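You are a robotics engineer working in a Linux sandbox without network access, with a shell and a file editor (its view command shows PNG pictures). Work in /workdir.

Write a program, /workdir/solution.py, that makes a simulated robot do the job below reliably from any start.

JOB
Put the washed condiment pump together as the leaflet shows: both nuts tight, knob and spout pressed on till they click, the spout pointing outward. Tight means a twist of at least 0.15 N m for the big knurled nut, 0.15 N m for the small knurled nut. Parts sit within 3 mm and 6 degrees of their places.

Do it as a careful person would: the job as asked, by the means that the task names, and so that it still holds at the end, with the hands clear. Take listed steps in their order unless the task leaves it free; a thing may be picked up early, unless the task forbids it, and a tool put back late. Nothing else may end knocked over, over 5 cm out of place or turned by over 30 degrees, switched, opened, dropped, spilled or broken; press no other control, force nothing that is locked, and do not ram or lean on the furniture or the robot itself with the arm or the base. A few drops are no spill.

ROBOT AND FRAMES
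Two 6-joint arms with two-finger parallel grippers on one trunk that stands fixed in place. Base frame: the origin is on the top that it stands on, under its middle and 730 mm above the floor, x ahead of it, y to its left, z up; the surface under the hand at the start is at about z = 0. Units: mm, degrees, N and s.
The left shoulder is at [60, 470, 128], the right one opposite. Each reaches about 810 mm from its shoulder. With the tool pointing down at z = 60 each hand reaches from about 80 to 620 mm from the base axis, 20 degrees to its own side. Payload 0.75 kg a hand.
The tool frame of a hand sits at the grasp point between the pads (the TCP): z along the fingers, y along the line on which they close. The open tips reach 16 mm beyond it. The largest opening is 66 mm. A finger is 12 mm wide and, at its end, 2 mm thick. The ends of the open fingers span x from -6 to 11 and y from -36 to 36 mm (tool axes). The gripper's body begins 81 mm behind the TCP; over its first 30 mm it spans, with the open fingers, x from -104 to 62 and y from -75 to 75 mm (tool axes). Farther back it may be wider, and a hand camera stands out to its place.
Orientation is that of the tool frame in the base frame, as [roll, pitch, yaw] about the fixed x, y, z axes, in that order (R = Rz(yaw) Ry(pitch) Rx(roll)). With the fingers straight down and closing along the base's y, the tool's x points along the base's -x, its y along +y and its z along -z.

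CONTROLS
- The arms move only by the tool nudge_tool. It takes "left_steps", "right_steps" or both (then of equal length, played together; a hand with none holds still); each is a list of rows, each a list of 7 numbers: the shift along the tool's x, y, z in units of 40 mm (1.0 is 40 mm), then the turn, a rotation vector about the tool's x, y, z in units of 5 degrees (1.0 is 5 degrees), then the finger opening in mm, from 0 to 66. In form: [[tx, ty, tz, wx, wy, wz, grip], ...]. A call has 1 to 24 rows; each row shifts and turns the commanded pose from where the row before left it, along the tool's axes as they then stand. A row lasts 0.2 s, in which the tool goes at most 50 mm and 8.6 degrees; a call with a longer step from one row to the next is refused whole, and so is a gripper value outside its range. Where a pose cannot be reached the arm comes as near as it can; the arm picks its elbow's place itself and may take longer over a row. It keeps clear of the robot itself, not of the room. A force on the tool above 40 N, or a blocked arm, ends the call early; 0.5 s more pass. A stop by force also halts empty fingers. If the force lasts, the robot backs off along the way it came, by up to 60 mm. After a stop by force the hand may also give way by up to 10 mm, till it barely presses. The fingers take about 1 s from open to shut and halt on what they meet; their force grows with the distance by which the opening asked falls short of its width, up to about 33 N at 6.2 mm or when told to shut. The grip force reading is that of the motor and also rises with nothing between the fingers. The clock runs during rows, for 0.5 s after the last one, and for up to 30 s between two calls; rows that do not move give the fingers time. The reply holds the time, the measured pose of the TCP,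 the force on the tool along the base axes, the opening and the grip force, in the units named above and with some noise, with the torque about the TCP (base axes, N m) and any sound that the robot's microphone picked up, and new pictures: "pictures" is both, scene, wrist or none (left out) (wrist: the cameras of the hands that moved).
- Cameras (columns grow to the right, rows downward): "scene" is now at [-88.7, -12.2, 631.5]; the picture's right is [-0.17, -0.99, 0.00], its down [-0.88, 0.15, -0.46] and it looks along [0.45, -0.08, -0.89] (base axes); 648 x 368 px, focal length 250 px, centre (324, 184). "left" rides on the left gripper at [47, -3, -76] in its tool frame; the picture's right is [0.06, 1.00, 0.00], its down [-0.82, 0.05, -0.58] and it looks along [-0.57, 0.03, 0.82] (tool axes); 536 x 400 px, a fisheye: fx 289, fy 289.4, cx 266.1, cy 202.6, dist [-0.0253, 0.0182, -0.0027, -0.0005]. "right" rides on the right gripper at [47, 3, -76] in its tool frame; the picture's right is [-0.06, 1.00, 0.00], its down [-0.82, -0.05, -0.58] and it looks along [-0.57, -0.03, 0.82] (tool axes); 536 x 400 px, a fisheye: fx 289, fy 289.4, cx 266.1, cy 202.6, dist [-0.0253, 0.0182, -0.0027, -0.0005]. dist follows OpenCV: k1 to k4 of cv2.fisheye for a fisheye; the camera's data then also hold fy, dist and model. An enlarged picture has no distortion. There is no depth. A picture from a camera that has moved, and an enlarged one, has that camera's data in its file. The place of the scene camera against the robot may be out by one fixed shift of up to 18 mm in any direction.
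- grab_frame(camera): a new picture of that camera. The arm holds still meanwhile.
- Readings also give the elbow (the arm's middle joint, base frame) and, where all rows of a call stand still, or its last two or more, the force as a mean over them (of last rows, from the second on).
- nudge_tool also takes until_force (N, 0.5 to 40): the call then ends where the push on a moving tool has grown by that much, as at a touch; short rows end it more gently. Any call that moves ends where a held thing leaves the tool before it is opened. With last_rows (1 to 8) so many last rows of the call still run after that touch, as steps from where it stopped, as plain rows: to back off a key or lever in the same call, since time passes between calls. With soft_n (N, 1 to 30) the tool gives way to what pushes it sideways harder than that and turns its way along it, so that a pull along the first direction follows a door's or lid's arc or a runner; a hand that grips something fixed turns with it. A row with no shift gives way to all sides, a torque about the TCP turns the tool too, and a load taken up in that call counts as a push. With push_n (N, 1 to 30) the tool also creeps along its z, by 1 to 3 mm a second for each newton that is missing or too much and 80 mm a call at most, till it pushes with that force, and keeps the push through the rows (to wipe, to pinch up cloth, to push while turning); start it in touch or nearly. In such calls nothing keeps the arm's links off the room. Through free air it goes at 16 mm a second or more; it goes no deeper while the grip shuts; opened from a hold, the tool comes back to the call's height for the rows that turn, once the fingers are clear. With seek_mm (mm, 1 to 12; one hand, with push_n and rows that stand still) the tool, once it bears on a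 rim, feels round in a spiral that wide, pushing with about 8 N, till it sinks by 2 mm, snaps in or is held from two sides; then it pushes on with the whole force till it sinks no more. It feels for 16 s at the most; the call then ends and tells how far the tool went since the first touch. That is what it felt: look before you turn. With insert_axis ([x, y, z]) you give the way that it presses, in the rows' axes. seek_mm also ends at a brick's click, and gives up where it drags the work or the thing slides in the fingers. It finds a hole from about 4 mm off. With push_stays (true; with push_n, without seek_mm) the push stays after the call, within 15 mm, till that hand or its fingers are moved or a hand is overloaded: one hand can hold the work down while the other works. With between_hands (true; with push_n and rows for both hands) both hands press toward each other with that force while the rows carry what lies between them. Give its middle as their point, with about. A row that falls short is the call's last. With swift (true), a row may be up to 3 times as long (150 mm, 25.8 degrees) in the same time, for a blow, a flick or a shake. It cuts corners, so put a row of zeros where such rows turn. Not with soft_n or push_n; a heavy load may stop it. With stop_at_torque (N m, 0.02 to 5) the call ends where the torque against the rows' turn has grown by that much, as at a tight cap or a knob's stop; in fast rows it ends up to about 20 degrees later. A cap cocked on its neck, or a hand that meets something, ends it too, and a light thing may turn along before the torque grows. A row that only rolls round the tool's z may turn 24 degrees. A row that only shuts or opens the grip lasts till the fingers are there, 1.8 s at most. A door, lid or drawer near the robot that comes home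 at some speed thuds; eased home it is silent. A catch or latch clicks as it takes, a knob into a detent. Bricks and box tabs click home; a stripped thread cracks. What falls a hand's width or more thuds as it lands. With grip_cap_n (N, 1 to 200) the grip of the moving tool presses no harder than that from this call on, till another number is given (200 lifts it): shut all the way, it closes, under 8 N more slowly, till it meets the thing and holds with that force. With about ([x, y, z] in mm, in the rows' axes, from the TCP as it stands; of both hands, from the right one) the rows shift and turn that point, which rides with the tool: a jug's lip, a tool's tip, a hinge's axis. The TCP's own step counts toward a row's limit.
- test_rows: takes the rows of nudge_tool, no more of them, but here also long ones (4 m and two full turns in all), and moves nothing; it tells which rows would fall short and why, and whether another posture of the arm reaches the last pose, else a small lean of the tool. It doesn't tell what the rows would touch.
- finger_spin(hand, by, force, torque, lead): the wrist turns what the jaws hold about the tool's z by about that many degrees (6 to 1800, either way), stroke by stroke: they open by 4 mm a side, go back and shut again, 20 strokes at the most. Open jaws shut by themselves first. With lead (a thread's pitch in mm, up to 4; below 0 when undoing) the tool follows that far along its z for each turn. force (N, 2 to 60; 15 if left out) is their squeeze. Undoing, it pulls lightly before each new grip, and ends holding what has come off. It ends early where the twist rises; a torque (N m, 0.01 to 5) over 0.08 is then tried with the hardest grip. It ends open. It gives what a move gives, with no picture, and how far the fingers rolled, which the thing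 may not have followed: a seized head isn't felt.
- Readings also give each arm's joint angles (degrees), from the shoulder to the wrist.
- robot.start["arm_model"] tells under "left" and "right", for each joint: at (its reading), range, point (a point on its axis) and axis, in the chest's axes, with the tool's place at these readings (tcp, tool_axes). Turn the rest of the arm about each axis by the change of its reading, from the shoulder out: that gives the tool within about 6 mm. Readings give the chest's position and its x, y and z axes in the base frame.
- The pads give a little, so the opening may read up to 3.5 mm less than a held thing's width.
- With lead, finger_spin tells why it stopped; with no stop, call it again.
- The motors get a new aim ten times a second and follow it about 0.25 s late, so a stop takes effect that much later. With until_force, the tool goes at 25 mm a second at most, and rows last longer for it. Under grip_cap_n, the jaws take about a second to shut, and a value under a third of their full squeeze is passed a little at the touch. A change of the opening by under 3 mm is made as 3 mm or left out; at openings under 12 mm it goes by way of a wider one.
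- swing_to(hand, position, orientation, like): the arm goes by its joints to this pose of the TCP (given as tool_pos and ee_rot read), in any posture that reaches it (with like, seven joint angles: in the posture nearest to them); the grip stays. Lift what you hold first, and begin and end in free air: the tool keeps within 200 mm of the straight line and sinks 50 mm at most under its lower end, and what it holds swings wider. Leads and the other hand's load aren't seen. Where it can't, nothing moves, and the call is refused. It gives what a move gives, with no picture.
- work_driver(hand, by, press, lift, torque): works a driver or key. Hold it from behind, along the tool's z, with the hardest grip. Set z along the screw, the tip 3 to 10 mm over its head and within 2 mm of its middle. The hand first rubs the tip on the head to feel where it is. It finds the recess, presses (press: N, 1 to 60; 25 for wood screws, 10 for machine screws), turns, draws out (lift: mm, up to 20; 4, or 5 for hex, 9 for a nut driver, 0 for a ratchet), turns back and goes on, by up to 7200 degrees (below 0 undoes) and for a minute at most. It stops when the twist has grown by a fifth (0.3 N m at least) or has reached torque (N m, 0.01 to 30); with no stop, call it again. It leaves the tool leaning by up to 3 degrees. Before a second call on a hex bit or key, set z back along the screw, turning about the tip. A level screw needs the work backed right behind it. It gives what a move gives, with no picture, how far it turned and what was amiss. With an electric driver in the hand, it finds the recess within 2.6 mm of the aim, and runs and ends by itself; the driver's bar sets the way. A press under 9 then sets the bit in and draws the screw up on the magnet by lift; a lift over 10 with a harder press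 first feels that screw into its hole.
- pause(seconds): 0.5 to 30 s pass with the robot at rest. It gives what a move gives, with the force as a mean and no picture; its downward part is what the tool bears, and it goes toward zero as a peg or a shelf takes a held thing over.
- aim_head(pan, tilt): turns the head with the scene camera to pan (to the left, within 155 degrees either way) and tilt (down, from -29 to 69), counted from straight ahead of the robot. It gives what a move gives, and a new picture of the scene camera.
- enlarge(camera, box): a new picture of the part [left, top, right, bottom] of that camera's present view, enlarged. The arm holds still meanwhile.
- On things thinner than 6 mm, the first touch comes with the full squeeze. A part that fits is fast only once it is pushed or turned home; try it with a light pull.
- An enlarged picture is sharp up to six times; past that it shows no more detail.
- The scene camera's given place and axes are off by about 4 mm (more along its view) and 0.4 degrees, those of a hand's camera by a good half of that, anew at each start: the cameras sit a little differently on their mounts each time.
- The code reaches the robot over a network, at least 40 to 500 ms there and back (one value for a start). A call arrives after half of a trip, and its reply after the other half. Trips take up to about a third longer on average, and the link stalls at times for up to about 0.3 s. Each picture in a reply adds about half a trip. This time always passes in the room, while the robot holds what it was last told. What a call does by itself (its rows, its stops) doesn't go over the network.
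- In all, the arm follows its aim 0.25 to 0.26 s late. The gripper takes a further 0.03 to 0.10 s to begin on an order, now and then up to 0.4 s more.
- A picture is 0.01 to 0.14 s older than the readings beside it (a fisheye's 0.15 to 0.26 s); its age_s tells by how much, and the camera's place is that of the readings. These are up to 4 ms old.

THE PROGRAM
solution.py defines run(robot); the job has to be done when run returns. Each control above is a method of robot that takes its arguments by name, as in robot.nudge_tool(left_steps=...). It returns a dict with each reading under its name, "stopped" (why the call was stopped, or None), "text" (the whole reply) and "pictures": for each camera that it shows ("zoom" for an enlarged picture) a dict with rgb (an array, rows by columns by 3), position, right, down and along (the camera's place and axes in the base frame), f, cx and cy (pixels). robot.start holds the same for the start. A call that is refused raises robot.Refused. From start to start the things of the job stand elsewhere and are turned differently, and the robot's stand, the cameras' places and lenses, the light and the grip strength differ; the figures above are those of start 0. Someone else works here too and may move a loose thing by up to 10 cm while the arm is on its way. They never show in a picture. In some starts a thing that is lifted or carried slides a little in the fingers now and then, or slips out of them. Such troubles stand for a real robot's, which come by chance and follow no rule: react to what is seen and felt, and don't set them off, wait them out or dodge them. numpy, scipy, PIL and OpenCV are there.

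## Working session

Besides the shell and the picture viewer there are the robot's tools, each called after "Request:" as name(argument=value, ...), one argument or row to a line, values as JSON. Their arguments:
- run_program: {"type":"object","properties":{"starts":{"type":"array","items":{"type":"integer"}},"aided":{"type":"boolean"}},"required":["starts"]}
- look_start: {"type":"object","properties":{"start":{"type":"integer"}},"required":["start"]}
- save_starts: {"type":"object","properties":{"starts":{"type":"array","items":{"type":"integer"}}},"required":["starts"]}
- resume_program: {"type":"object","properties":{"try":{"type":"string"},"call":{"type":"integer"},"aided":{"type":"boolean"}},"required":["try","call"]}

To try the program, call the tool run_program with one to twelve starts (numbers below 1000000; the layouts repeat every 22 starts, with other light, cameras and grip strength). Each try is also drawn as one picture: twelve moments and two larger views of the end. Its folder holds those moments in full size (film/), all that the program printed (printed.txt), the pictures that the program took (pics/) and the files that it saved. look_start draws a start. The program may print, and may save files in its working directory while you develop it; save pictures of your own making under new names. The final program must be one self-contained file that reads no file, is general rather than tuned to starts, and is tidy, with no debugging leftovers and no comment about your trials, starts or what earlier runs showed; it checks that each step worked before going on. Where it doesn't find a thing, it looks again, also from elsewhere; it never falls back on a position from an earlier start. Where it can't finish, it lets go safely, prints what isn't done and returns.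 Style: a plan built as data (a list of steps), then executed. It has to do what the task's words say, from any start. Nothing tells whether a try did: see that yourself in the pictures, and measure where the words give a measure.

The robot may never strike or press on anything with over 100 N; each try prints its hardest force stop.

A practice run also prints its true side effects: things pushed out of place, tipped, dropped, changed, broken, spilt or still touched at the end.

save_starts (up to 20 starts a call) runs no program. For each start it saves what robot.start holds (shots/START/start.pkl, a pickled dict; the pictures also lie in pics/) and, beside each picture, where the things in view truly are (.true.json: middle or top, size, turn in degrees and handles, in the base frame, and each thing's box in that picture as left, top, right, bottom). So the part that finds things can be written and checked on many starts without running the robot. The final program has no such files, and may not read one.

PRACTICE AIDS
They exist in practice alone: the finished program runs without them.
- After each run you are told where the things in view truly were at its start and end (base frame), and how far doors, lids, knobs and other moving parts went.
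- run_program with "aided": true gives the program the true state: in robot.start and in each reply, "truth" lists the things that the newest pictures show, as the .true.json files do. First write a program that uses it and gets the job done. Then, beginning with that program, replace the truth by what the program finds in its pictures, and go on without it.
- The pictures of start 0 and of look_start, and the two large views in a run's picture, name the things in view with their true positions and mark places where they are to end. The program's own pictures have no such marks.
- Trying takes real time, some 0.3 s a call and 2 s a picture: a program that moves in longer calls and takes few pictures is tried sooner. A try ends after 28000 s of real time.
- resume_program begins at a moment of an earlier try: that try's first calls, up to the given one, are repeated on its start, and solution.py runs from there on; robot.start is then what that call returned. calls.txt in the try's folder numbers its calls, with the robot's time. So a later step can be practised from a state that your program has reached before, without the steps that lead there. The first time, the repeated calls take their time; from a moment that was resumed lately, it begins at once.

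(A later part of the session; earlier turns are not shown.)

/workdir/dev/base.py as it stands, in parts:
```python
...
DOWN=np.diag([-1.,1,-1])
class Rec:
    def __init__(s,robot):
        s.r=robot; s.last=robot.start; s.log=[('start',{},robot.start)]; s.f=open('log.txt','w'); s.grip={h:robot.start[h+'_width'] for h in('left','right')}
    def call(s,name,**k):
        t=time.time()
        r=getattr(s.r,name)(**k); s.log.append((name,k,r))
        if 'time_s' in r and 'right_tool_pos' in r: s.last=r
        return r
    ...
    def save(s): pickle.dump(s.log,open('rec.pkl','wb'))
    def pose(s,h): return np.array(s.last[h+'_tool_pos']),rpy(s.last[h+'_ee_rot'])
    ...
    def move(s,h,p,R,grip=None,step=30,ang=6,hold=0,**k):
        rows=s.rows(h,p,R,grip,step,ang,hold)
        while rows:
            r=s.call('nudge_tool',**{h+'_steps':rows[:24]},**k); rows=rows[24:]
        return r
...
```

View /workdir/pics/m.png

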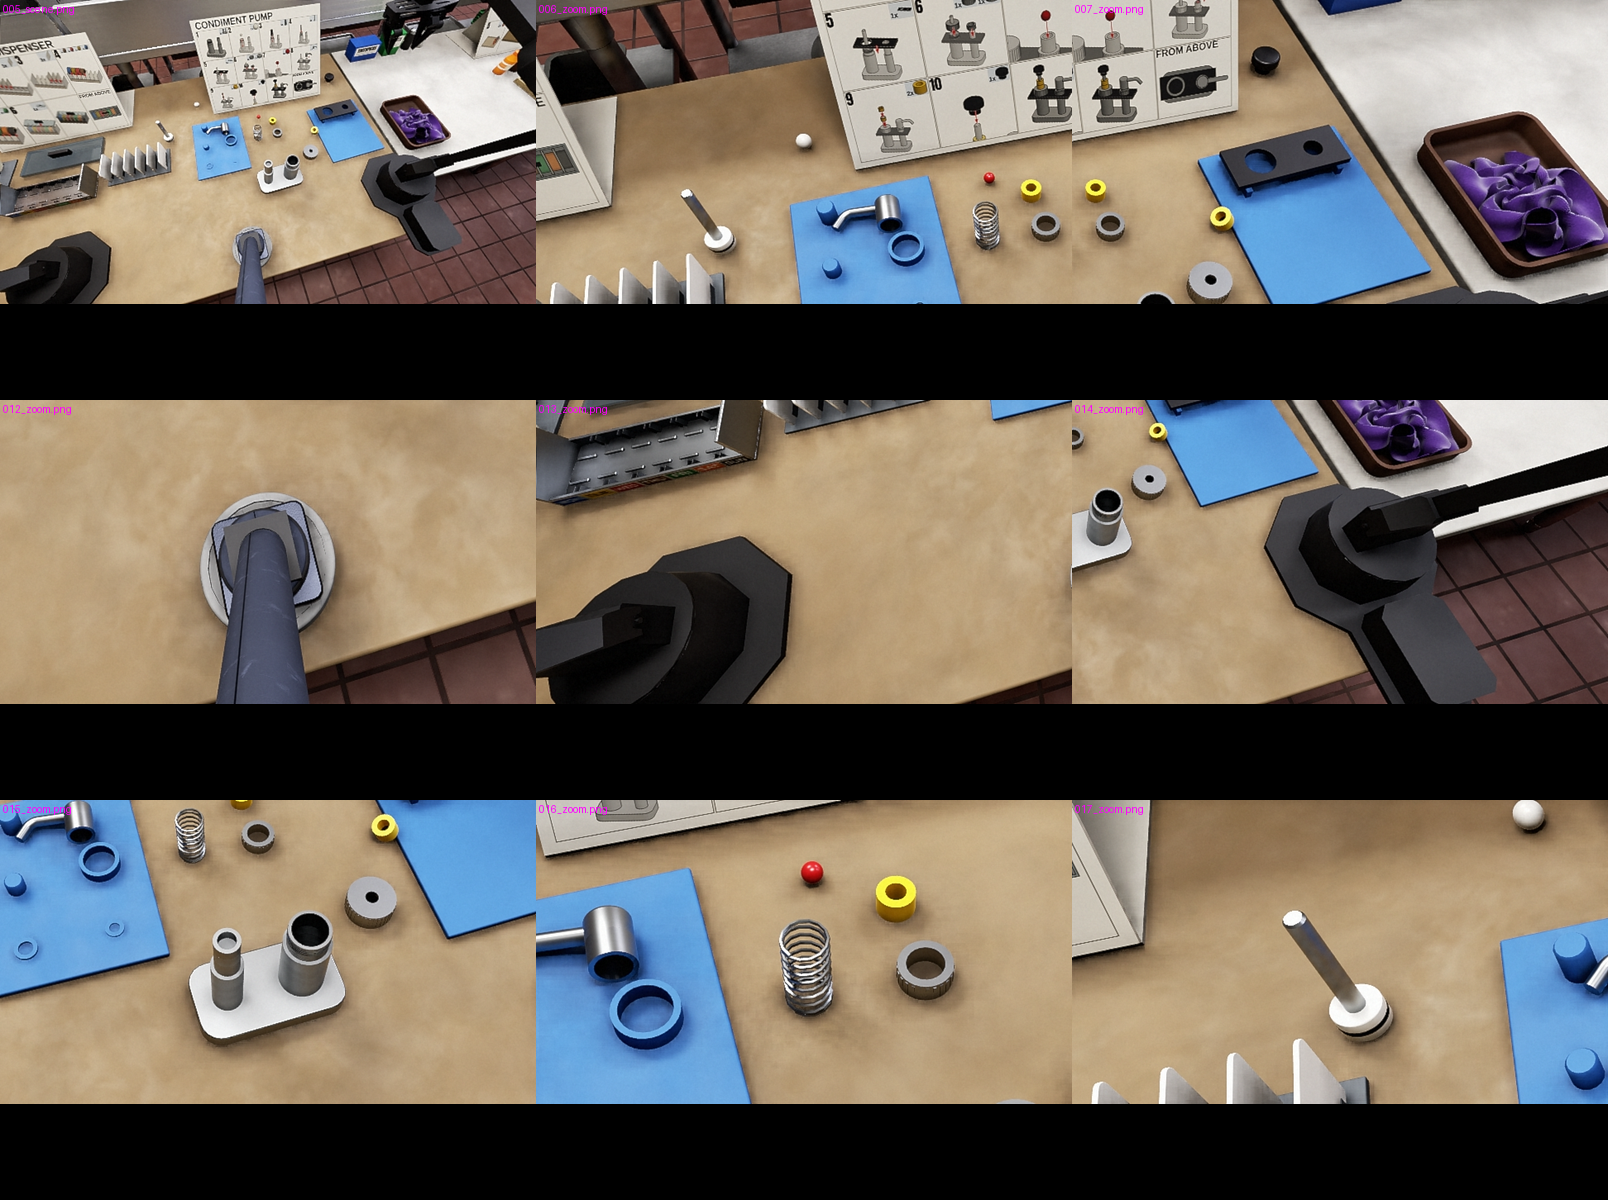

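```bash
cd /workdir; sed -i "s/s.grip={h:robot.start\[h+'_width'\]/s.grip={h:min(66,robot.start[h+'_width'])/" dev/base.py; cat > solution.py <<'EOF'
import sys; sys.path.insert(0,'/workdir/dev')
from base import *
def run(robot):
    R=Rec(robot)
    for h,s in(('left',1),('right',-1)):
        p,_=R.pose(h)
        R.move(h,[p[0],p[1],max(p[2],280)],DOWN)
        R.move(h,[330,s*480,290],DOWN)
    r=R.call('aim_head',pan=-8,tilt=62)
    c=r['pictures']['scene']
    for v in (40,132,224):
        for u in (110,272,434):
            R.call('enlarge',camera='scene',box=[u,v,u+162,v+92])
    def zoom(P,w=108,h=61):
        d=np.array(P)-c['position']
        u=c['cx']+c['f']*d@c['right']/(d@c['along']); v=c['cy']+c['f']*d@c['down']/(d@c['along'])
        u=int(np.clip(u-w/2,0,648-w)); v=int(np.clip(v-h/2,0,368-h))
        return R.call('enlarge',camera='scene',box=[u,v,u+w,v+h])
    zoom([60,470,0],216,122); zoom([60,-470,0],216,122)
    for o in r['truth']:
        if o['name'] in('pump body','pump spout','plunger','spring'): zoom(o['centre'])
    R.save()
EOF
```

```text
(no output)
```

Request:
run_program(
  starts=[0,1,2,3,4,5,6,7,8,9],
  aided=true,
)

```text
start 0: the program ran to its end; ended at 8 s after 20 calls; force stops 0; side effects: none; picture: runs/007_start0/film.png
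truly, at the start (base frame, mm): pump body middle [364.0, -208.0, 64.0], turned -5.0 degrees; inlet ball middle [406.0, -9.0, 18.0], turned 36.0 degrees; outlet ball middle [464.0, -43.0, 7.0], turned -135.0 degrees; spring middle [428.0, 75.0, 37.0], turned -17.0 degrees; plunger middle [116.0, 1.0, 49.0], turned -24.0 degrees; cover plate middle [451.0, -407.0, 24.0], turned -91.0 degrees; portion collar middle [267.0, -455.0, 16.0], turned 30.0 degrees; portion collar middle [467.0, -265.0, 8.0], turned 19.0 degrees; big knurled nut middle [231.0, -126.0, 11.0], turned -151.0 degrees; small knurled nut middle [331.0, -313.0, 15.0], turned -177.0 degrees; plunger knob middle [213.0, -224.0, 13.0], turned 66.0 degrees; pump spout middle [511.0, 121.0, 17.0], turned 95.0 degrees; divider middle [334.0, 380.0, 36.0], turned -90.0 degrees; dispenser lid middle [439.0, 540.0, 18.0], turned -90.0 degrees; divider middle [334.0, 347.0, 36.0], turned -90.0 degrees; label dispenser middle [304.0, 540.0, 35.0], turned -90.0 degrees
truly, at the end (base frame, mm): pump body middle [364.0, -208.0, 64.0], turned -5.0 degrees; inlet ball middle [406.0, -9.0, 18.0], turned 36.0 degrees; outlet ball middle [464.0, -43.0, 7.0], turned -135.0 degrees; spring middle [428.0, 75.0, 37.0], turned -17.0 degrees; plunger middle [116.0, 1.0, 49.0], turned -24.0 degrees; cover plate middle [451.0, -407.0, 24.0], turned -91.0 degrees; portion collar middle [267.0, -455.0, 16.0], turned 30.0 degrees; portion collar middle [467.0, -265.0, 8.0], turned 19.0 degrees; big knurled nut middle [231.0, -126.0, 11.0], turned -151.0 degrees; small knurled nut middle [331.0, -313.0, 15.0], turned -177.0 degrees; plunger knob middle [213.0, -224.0, 13.0], turned 66.0 degrees; pump spout middle [511.0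, 121.0, 17.0], turned 95.0 degrees; divider middle [334.0, 380.0, 36.0], turned -90.0 degrees; label dispenser middle [304.0, 540.0, 35.0], turned -90.0 degrees; divider middle [334.0, 347.0, 36.0], turned -90.0 degrees; drying board middle [377.0, -406.0, 10.0], turned -91.0 degrees

start 1: the program ran to its end; ended at 9 s after 20 calls; force stops 0; side effects: none; picture: runs/007_start1/film.png
truly, at the start (base frame, mm): pump body middle [254.0, -155.0, 64.0], turned -93.0 degrees; inlet ball middle [49.0, -101.0, 10.0], turned -164.0 degrees; spring middle [258.0, -260.0, 29.0], turned -168.0 degrees; plunger middle [202.0, -26.0, 57.0], turned -40.0 degrees; cover plate middle [390.0, -392.0, 24.0], turned -91.0 degrees; portion collar middle [389.0, -261.0, 8.0], turned -141.0 degrees; portion collar middle [328.0, -221.0, 8.0], turned 82.0 degrees; big knurled nut middle [215.0, -498.0, 16.0], turned 178.0 degrees; small knurled nut middle [125.0, -242.0, 7.0], turned 138.0 degrees; plunger knob middle [361.0, -165.0, 13.0], turned -177.0 degrees; pump spout middle [460.0, 120.0, 17.0], turned 157.0 degrees; dispenser lid middle [389.0, 540.0, 18.0], turned -90.0 degrees; leaflet middle [558.0, 540.0, 133.0], turned -90.0 degrees; divider middle [284.0, 379.0, 36.0], turned -90.0 degrees; drying board middle [316.0, -391.0, 10.0], turned -91.0 degrees; divider middle [284.0, 346.0, 36.0], turned -90.0 degrees
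truly, at the end (base frame, mm): pump body middle [254.0, -155.0, 64.0], turned -93.0 degrees; inlet ball middle [49.0, -101.0, 10.0], turned -164.0 degrees; outlet ball middle [309.0, -61.0, 7.0], turned -172.0 degrees; spring middle [258.0, -260.0, 29.0], turned -168.0 degrees; plunger middle [202.0, -26.0, 57.0], turned -40.0 degrees; cover plate middle [390.0, -392.0, 24.0], turned -91.0 degrees; portion collar middle [389.0, -261.0, 8.0], turned -141.0 degrees; portion collar middle [328.0, -221.0, 8.0], turned 82.0 degrees; big knurled nut middle [215.0, -498.0, 16.0], turned 178.0 degrees; small knurled nut middle [125.0, -242.0, 7.0], turned 138.0 degrees; plunger knob middle [361.0, -165.0, 13.0], turned -177.0 degrees; pump spout middle [460.0, 120.0, 17.0], turned 157.0 degrees; divider middle [284.0, 379.0, 36.0], turned -90.0 degrees; dispenser lid middle [389.0, 540.0, 18.0], turned -90.0 degrees; divider middle [284.0, 346.0, 36.0], turned -90.0 degrees; label dispenser middle [254.0, 540.0, 35.0], turned -90.0 degrees

start 2: the program ran to its end; ended at 7 s after 20 calls; force stops 0; side effects: none; picture: runs/007_start2/film.png
truly, at the start (base frame, mm): pump body middle [366.0, -185.0, 64.0], turned -77.0 degrees; inlet ball middle [336.0, -35.0, 18.0], turned 162.0 degrees; outlet ball middle [483.0, -164.0, 7.0], turned -165.0 degrees; spring middle [82.0, -18.0, 29.0], turned -61.0 degrees; plunger middle [415.0, -142.0, 11.0], turned 33.0 degrees; cover plate middle [429.0, -390.0, 24.0], turned -88.0 degrees; portion collar middle [181.0, -170.0, 8.0], turned -103.0 degrees; portion collar middle [282.0, -195.0, 8.0], turned -121.0 degrees; big knurled nut middle [468.0, -236.0, 11.0], turned 14.0 degrees; small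 knurled nut middle [152.0, -372.0, 7.0], turned -37.0 degrees; plunger knob middle [210.0, -313.0, 19.0], turned -88.0 degrees; pump spout middle [214.0, -9.0, 13.0], turned -114.0 degrees; divider middle [334.0, 380.0, 36.0], turned -90.0 degrees; dispenser lid middle [439.0, 540.0, 18.0], turned -90.0 degrees; divider middle [334.0, 347.0, 36.0], turned -90.0 degrees; label dispenser middle [304.0, 540.0, 35.0], turned -90.0 degrees
truly, at the end (base frame, mm): pump body middle [366.0, -185.0, 64.0], turned -77.0 degrees; inlet ball middle [336.0, -35.0, 18.0], turned 162.0 degrees; outlet ball middle [483.0, -164.0, 7.0], turned -165.0 degrees; spring middle [82.0, -18.0, 29.0], turned -61.0 degrees; plunger middle [415.0, -142.0, 11.0], turned 33.0 degrees; cover plate middle [429.0, -390.0, 24.0], turned -88.0 degrees; portion collar middle [181.0, -170.0, 8.0], turned -103.0 degrees; portion collar middle [282.0, -195.0, 8.0], turned -121.0 degrees; big knurled nut middle [468.0, -236.0, 11.0], turned 14.0 degrees; small knurled nut middle [152.0, -372.0, 7.0], turned -37.0 degrees; plunger knob middle [210.0, -313.0, 19.0], turned -88.0 degrees; pump spout middle [214.0, -9.0, 13.0], turned -114.0 degrees; divider middle [334.0, 380.0, 36.0], turned -90.0 degrees; label dispenser middle [304.0, 540.0, 35.0], turned -90.0 degrees; divider middle [334.0, 347.0, 36.0], turned -90.0 degrees; drying board middle [355.0, -393.0, 10.0], turned -88.0 degrees

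start 3: the program ran to its end; ended at 8 s after 20 calls; force stops 0; side effects: none; picture: runs/007_start3/film.png
truly, at the start (base frame, mm): pump body middle [345.0, -238.0, 64.0], turned 62.0 degrees; inlet ball middle [234.0, 122.0, 10.0], turned 97.0 degrees; outlet ball middle [130.0, 59.0, 7.0], turned -106.0 degrees; spring middle [98.0, -27.0, 29.0], turned -177.0 degrees; plunger middle [326.0, -115.0, 49.0], turned 99.0 degrees; cover plate middle [389.0, -429.0, 24.0], turned -88.0 degrees; portion collar middle [236.0, -259.0, 8.0], turned -60.0 degrees; portion collar middle [241.0, -537.0, 12.0], turned -176.0 degrees; big knurled nut middle [169.0, -180.0, 11.0], turned 26.0 degrees; small knurled nut middle [313.0, -382.0, 15.0], turned -32.0 degrees; plunger knob middle [199.0, -349.0, 21.0], turned -31.0 degrees; pump spout middle [363.0, 127.0, 17.0], turned 174.0 degrees; leaflet middle [558.0, 490.0, 133.0], turned -90.0 degrees; dispenser lid middle [389.0, 490.0, 18.0], turned -90.0 degrees; drying board middle [315.0, -431.0, 10.0], turned -88.0 degrees; label dispenser middle [254.0, 490.0, 35.0], turned -90.0 degrees
truly, at the end (base frame, mm): pump body middle [345.0, -238.0, 64.0], turned 62.0 degrees; inlet ball middle [234.0, 122.0, 10.0], turned 97.0 degrees; spring middle [98.0, -27.0, 29.0], turned -177.0 degrees; plunger middle [326.0, -115.0, 49.0], turned 99.0 degrees; cover plate middle [389.0, -429.0, 24.0], turned -88.0 degrees; portion collar middle [236.0, -259.0, 8.0], turned -60.0 degrees; portion collar middle [241.0, -537.0, 12.0], turned -176.0 degrees; big knurled nut middle [169.0, -180.0, 11.0], turned 26.0 degrees; small knurled nut middle [313.0, -382.0, 15.0], turned -32.0 degrees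; plunger knob middle [199.0, -349.0, 21.0], turned -31.0 degrees; pump spout middle [363.0, 127.0, 17.0], turned 174.0 degrees; dispenser lid middle [389.0, 490.0, 18.0], turned -90.0 degrees; drying board middle [315.0, -431.0, 10.0], turned -88.0 degrees; label dispenser middle [254.0, 490.0, 35.0], turned -90.0 degrees; divider middle [284.0, 330.0, 36.0], turned -90.0 degrees; leaflet middle [558.0, 490.0, 133.0], turned -90.0 degrees

start 4: the program ran to its end; ended at 9 s after 20 calls; force stops 0; side effects: none; picture: runs/007_start4/film.png
truly, at the start (base frame, mm): pump body middle [175.0, -127.0, 64.0], turned 92.0 degrees; outlet ball middle [430.0, -121.0, 7.0], turned 79.0 degrees; spring middle [345.0, -98.0, 29.0], turned 129.0 degrees; plunger middle [420.0, 201.0, 49.0], turned 132.0 degrees; cover plate middle [373.0, -398.0, 24.0], turned -88.0 degrees; portion collar middle [396.0, -165.0, 8.0], turned -86.0 degrees; portion collar middle [314.0, -296.0, 12.0], turned -165.0 degrees; big knurled nut middle [235.0, -250.0, 11.0], turned -33.0 degrees; small knurled nut middle [341.0, -168.0, 7.0], turned -162.0 degrees; plunger knob middle [546.0, -449.0, 13.0], turned 64.0 degrees; pump spout middle [401.0, 33.0, 19.0], turned 87.0 degrees; divider middle [334.0, 380.0, 36.0], turned -90.0 degrees; dispenser lid middle [439.0, 540.0, 18.0], turned -90.0 degrees; divider middle [334.0, 347.0, 36.0], turned -90.0 degrees; label dispenser middle [304.0, 540.0, 35.0], turned -90.0 degrees; divider middle [334.0, 314.0, 36.0], turned -90.0 degrees
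truly, at the end (base frame, mm): pump body middle [175.0, -127.0, 64.0], turned 92.0 degrees; inlet ball middle [548.0, 92.0, 10.0], turned -87.0 degrees; outlet ball middle [430.0, -121.0, 7.0], turned 79.0 degrees; spring middle [345.0, -98.0, 29.0], turned 129.0 degrees; plunger middle [420.0, 201.0, 49.0], turned 132.0 degrees; cover plate middle [373.0, -398.0, 24.0], turned -88.0 degrees; portion collar middle [396.0, -165.0, 8.0], turned -86.0 degrees; portion collar middle [314.0, -296.0, 12.0], turned -165.0 degrees; big knurled nut middle [235.0, -250.0, 11.0], turned -33.0 degrees; small knurled nut middle [341.0, -168.0, 7.0], turned -162.0 degrees; plunger knob middle [546.0, -449.0, 13.0], turned 64.0 degrees; pump spout middle [401.0, 33.0, 19.0], turned 87.0 degrees; divider middle [334.0, 380.0, 36.0], turned -90.0 degrees; label dispenser middle [304.0, 540.0, 35.0], turned -90.0 degrees; divider middle [334.0, 347.0, 36.0], turned -90.0 degrees; drying board middle [299.0, -401.0, 10.0], turned -88.0 degrees

start 5: the program ran to its end; ended at 6 s after 20 calls; force stops 0; side effects: none; picture: runs/007_start5/film.png
truly, at the start (base frame, mm): pump body middle [360.0, -182.0, 64.0], turned 160.0 degrees; inlet ball middle [291.0, 115.0, 18.0], turned -104.0 degrees; spring middle [307.0, -82.0, 29.0], turned -144.0 degrees; plunger middle [170.0, -130.0, 49.0], turned 74.0 degrees; cover plate middle [417.0, -376.0, 24.0], turned -88.0 degrees; portion collar middle [175.0, -343.0, 8.0], turned 110.0 degrees; portion collar middle [190.0, -394.0, 8.0], turned -81.0 degrees; big knurled nut middle [211.0, -457.0, 15.0], turned -48.0 degrees; small knurled nut middle [183.0, -195.0, 7.0], turned -49.0 degrees; plunger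 knob middle [347.0, -499.0, 13.0], turned -154.0 degrees; pump spout middle [288.0, -1.0, 19.0], turned -116.0 degrees; divider middle [334.0, 379.0, 36.0], turned -90.0 degrees; dispenser lid middle [439.0, 540.0, 18.0], turned -90.0 degrees; divider middle [334.0, 346.0, 36.0], turned -90.0 degrees; drying board middle [343.0, -378.0, 10.0], turned -88.0 degrees; label dispenser middle [304.0, 540.0, 35.0], turned -90.0 degrees
truly, at the end (base frame, mm): pump body middle [360.0, -182.0, 64.0], turned 160.0 degrees; inlet ball middle [291.0, 115.0, 18.0], turned -104.0 degrees; spring middle [307.0, -82.0, 29.0], turned -144.0 degrees; plunger middle [170.0, -130.0, 49.0], turned 74.0 degrees; cover plate middle [417.0, -376.0, 24.0], turned -88.0 degrees; portion collar middle [175.0, -343.0, 8.0], turned 110.0 degrees; portion collar middle [190.0, -394.0, 8.0], turned -81.0 degrees; big knurled nut middle [211.0, -457.0, 15.0], turned -48.0 degrees; small knurled nut middle [183.0, -195.0, 7.0], turned -49.0 degrees; plunger knob middle [347.0, -499.0, 13.0], turned -154.0 degrees; pump spout middle [288.0, -1.0, 19.0], turned -116.0 degrees; divider middle [334.0, 379.0, 36.0], turned -90.0 degrees; label dispenser middle [304.0, 540.0, 35.0], turned -90.0 degrees; divider middle [334.0, 346.0, 36.0], turned -90.0 degrees; dispenser lid middle [439.0, 540.0, 18.0], turned -90.0 degrees; divider middle [334.0, 313.0, 36.0], turned -90.0 degrees

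start 6: the program ran to its end; ended at 11 s after 20 calls; force stops 0; side effects: none; picture: runs/007_start6/film.png
truly, at the start (base frame, mm): pump body middle [297.0, -144.0, 64.0], turned -32.0 degrees; inlet ball middle [476.0, 141.0, 10.0], turned 178.0 degrees; outlet ball middle [176.0, 45.0, 7.0], turned 77.0 degrees; spring middle [414.0, 198.0, 29.0], turned 106.0 degrees; plunger middle [264.0, 141.0, 49.0], turned -150.0 degrees; cover plate middle [437.0, -405.0, 24.0], turned -92.0 degrees; portion collar middle [311.0, -261.0, 8.0], turned -109.0 degrees; portion collar middle [224.0, -257.0, 8.0], turned 37.0 degrees; big knurled nut middle [124.0, -161.0, 11.0], turned -44.0 degrees; small knurled nut middle [461.0, -161.0, 7.0], turned 41.0 degrees; plunger knob middle [473.0, -244.0, 13.0], turned -2.0 degrees; pump spout middle [156.0, -35.0, 17.0], turned -74.0 degrees; peg board middle [344.0, 35.0, 16.0], turned -90.0 degrees; divider middle [334.0, 214.0, 36.0], turned -90.0 degrees; divider middle [334.0, 247.0, 36.0], turned -90.0 degrees; divider middle [334.0, 280.0, 36.0], turned -90.0 degrees
truly, at the end (base frame, mm): pump body middle [297.0, -144.0, 64.0], turned -32.0 degrees; inlet ball middle [476.0, 141.0, 10.0], turned 178.0 degrees; outlet ball middle [176.0, 45.0, 7.0], turned 77.0 degrees; spring middle [414.0, 198.0, 29.0], turned 106.0 degrees; plunger middle [264.0, 141.0, 49.0], turned -150.0 degrees; cover plate middle [437.0, -405.0, 24.0], turned -92.0 degrees; portion collar middle [311.0, -261.0, 8.0], turned -109.0 degrees; portion collar middle [224.0, -257.0, 8.0], turned 37.0 degrees; big knurled nut middle [124.0, -161.0, 11.0], turned -44.0 degrees; small knurled nut middle [461.0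, -161.0, 7.0], turned 41.0 degrees; plunger knob middle [473.0, -244.0, 13.0], turned -2.0 degrees; pump spout middle [156.0, -35.0, 17.0], turned -74.0 degrees; divider middle [334.0, 379.0, 36.0], turned -90.0 degrees; label dispenser middle [304.0, 540.0, 35.0], turned -90.0 degrees; divider middle [334.0, 346.0, 36.0], turned -90.0 degrees; drying board middle [363.0, -403.0, 10.0], turned -92.0 degrees

start 7: the program ran to its end; ended at 12 s after 20 calls; force stops 0; side effects: none; picture: runs/007_start7/film.png
truly, at the start (base frame, mm): pump body middle [334.0, -219.0, 64.0], turned 178.0 degrees; inlet ball middle [436.0, -75.0, 10.0], turned 132.0 degrees; outlet ball middle [161.0, -260.0, 7.0], turned -14.0 degrees; spring middle [464.0, -144.0, 29.0], turned -113.0 degrees; plunger middle [485.0, 117.0, 49.0], turned 140.0 degrees; cover plate middle [418.0, -385.0, 24.0], turned -90.0 degrees; portion collar middle [220.0, -221.0, 8.0], turned 57.0 degrees; portion collar middle [327.0, -512.0, 8.0], turned -164.0 degrees; big knurled nut middle [260.0, -106.0, 11.0], turned -136.0 degrees; small knurled nut middle [145.0, -320.0, 7.0], turned 157.0 degrees; plunger knob middle [93.0, -248.0, 13.0], turned 7.0 degrees; pump spout middle [296.0, 134.0, 19.0], turned -139.0 degrees; divider middle [334.0, 380.0, 36.0], turned -90.0 degrees; dispenser lid middle [439.0, 540.0, 18.0], turned -90.0 degrees; divider middle [334.0, 347.0, 36.0], turned -90.0 degrees; label dispenser middle [304.0, 540.0, 35.0], turned -90.0 degrees
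truly, at the end (base frame, mm): pump body middle [334.0, -219.0, 64.0], turned 178.0 degrees; inlet ball middle [436.0, -75.0, 10.0], turned 132.0 degrees; outlet ball middle [161.0, -260.0, 7.0], turned -14.0 degrees; spring middle [464.0, -144.0, 29.0], turned -113.0 degrees; plunger middle [485.0, 117.0, 49.0], turned 140.0 degrees; cover plate middle [418.0, -385.0, 24.0], turned -90.0 degrees; portion collar middle [220.0, -221.0, 8.0], turned 57.0 degrees; portion collar middle [327.0, -512.0, 8.0], turned -164.0 degrees; big knurled nut middle [260.0, -106.0, 11.0], turned -136.0 degrees; small knurled nut middle [145.0, -320.0, 7.0], turned 157.0 degrees; plunger knob middle [93.0, -248.0, 13.0], turned 7.0 degrees; pump spout middle [296.0, 134.0, 19.0], turned -139.0 degrees; divider middle [334.0, 380.0, 36.0], turned -90.0 degrees; label dispenser middle [304.0, 540.0, 35.0], turned -90.0 degrees; divider middle [334.0, 347.0, 36.0], turned -90.0 degrees; drying board middle [344.0, -385.0, 10.0], turned -90.0 degrees

start 8: the program ran to its end; ended at 19 s after 20 calls; force stops 0; side effects: none; picture: runs/007_start8/film.png
truly, at the start (base frame, mm): pump body middle [431.0, -140.0, 64.0], turned -96.0 degrees; inlet ball middle [314.0, 163.0, 10.0], turned 21.0 degrees; outlet ball middle [170.0, -34.0, 7.0], turned 37.0 degrees; spring middle [199.0, 100.0, 29.0], turned 68.0 degrees; plunger middle [391.0, 147.0, 49.0], turned 82.0 degrees; cover plate middle [418.0, -362.0, 24.0], turned -86.0 degrees; portion collar middle [277.0, -162.0, 8.0], turned 16.0 degrees; portion collar middle [270.0, -297.0, 16.0], turned -13.0 degrees; big knurled nut middle [171.0, -361.0, 11.0], turned 150.0 degrees; small knurled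 nut middle [331.0, -171.0, 7.0], turned -34.0 degrees; plunger knob middle [203.0, -158.0, 13.0], turned 127.0 degrees; pump spout middle [298.0, -94.0, 11.0], turned 55.0 degrees; peg board middle [344.0, 35.0, 16.0], turned -90.0 degrees; drying board middle [345.0, -368.0, 10.0], turned -86.0 degrees; divider middle [334.0, 214.0, 36.0], turned -90.0 degrees; divider middle [334.0, 247.0, 36.0], turned -90.0 degrees
truly, at the end (base frame, mm): pump body middle [431.0, -140.0, 64.0], turned -96.0 degrees; inlet ball middle [314.0, 163.0, 10.0], turned 21.0 degrees; outlet ball middle [170.0, -34.0, 7.0], turned 37.0 degrees; spring middle [199.0, 100.0, 29.0], turned 68.0 degrees; plunger middle [391.0, 147.0, 49.0], turned 82.0 degrees; cover plate middle [418.0, -362.0, 24.0], turned -86.0 degrees; portion collar middle [277.0, -162.0, 8.0], turned 16.0 degrees; portion collar middle [270.0, -297.0, 16.0], turned -13.0 degrees; big knurled nut middle [171.0, -361.0, 11.0], turned 150.0 degrees; small knurled nut middle [331.0, -171.0, 7.0], turned -34.0 degrees; plunger knob middle [203.0, -158.0, 13.0], turned 127.0 degrees; pump spout middle [298.0, -94.0, 11.0], turned 55.0 degrees; divider middle [334.0, 379.0, 36.0], turned -90.0 degrees; label dispenser middle [304.0, 540.0, 35.0], turned -90.0 degrees; divider middle [334.0, 346.0, 36.0], turned -90.0 degrees; dispenser lid middle [439.0, 540.0, 18.0], turned -90.0 degrees

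start 9: the program ran to its end; ended at 7 s after 20 calls; force stops 0; side effects: none; picture: runs/007_start9/film.png
truly, at the start (base frame, mm): pump body middle [408.0, -107.0, 64.0], turned 176.0 degrees; inlet ball middle [292.0, -211.0, 10.0], turned 158.0 degrees; outlet ball middle [125.0, -13.0, 7.0], turned 82.0 degrees; spring middle [169.0, 21.0, 29.0], turned 173.0 degrees; plunger middle [474.0, 202.0, 11.0], turned -10.0 degrees; cover plate middle [436.0, -371.0, 24.0], turned -84.0 degrees; portion collar middle [442.0, -475.0, 12.0], turned 56.0 degrees; portion collar middle [346.0, -276.0, 12.0], turned 120.0 degrees; big knurled nut middle [219.0, -162.0, 11.0], turned -56.0 degrees; small knurled nut middle [264.0, -350.0, 15.0], turned 101.0 degrees; plunger knob middle [183.0, -316.0, 13.0], turned -152.0 degrees; pump spout middle [439.0, 5.0, 18.0], turned 157.0 degrees; divider middle [334.0, 380.0, 36.0], turned -90.0 degrees; dispenser lid middle [439.0, 540.0, 18.0], turned -90.0 degrees; divider middle [334.0, 347.0, 36.0], turned -90.0 degrees; label dispenser middle [304.0, 540.0, 35.0], turned -90.0 degrees
truly, at the end (base frame, mm): pump body middle [408.0, -107.0, 64.0], turned 176.0 degrees; inlet ball middle [292.0, -211.0, 10.0], turned 158.0 degrees; spring middle [169.0, 21.0, 29.0], turned 173.0 degrees; plunger middle [474.0, 202.0, 11.0], turned -10.0 degrees; cover plate middle [436.0, -371.0, 24.0], turned -84.0 degrees; portion collar middle [442.0, -475.0, 12.0], turned 56.0 degrees; portion collar middle [346.0, -276.0, 12.0], turned 120.0 degrees; big knurled nut middle [219.0, -162.0, 11.0], turned -56.0 degrees; small knurled nut middle [264.0, -350.0, 15.0], turned 101.0 degrees; plunger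 knob middle [183.0, -316.0, 13.0], turned -152.0 degrees; pump spout middle [439.0, 5.0, 18.0], turned 157.0 degrees; divider middle [334.0, 380.0, 36.0], turned -90.0 degrees; label dispenser middle [304.0, 540.0, 35.0], turned -90.0 degrees; divider middle [334.0, 347.0, 36.0], turned -90.0 degrees; drying board middle [363.0, -378.0, 10.0], turned -84.0 degrees; divider middle [334.0, 314.0, 36.0], turned -90.0 degrees
```

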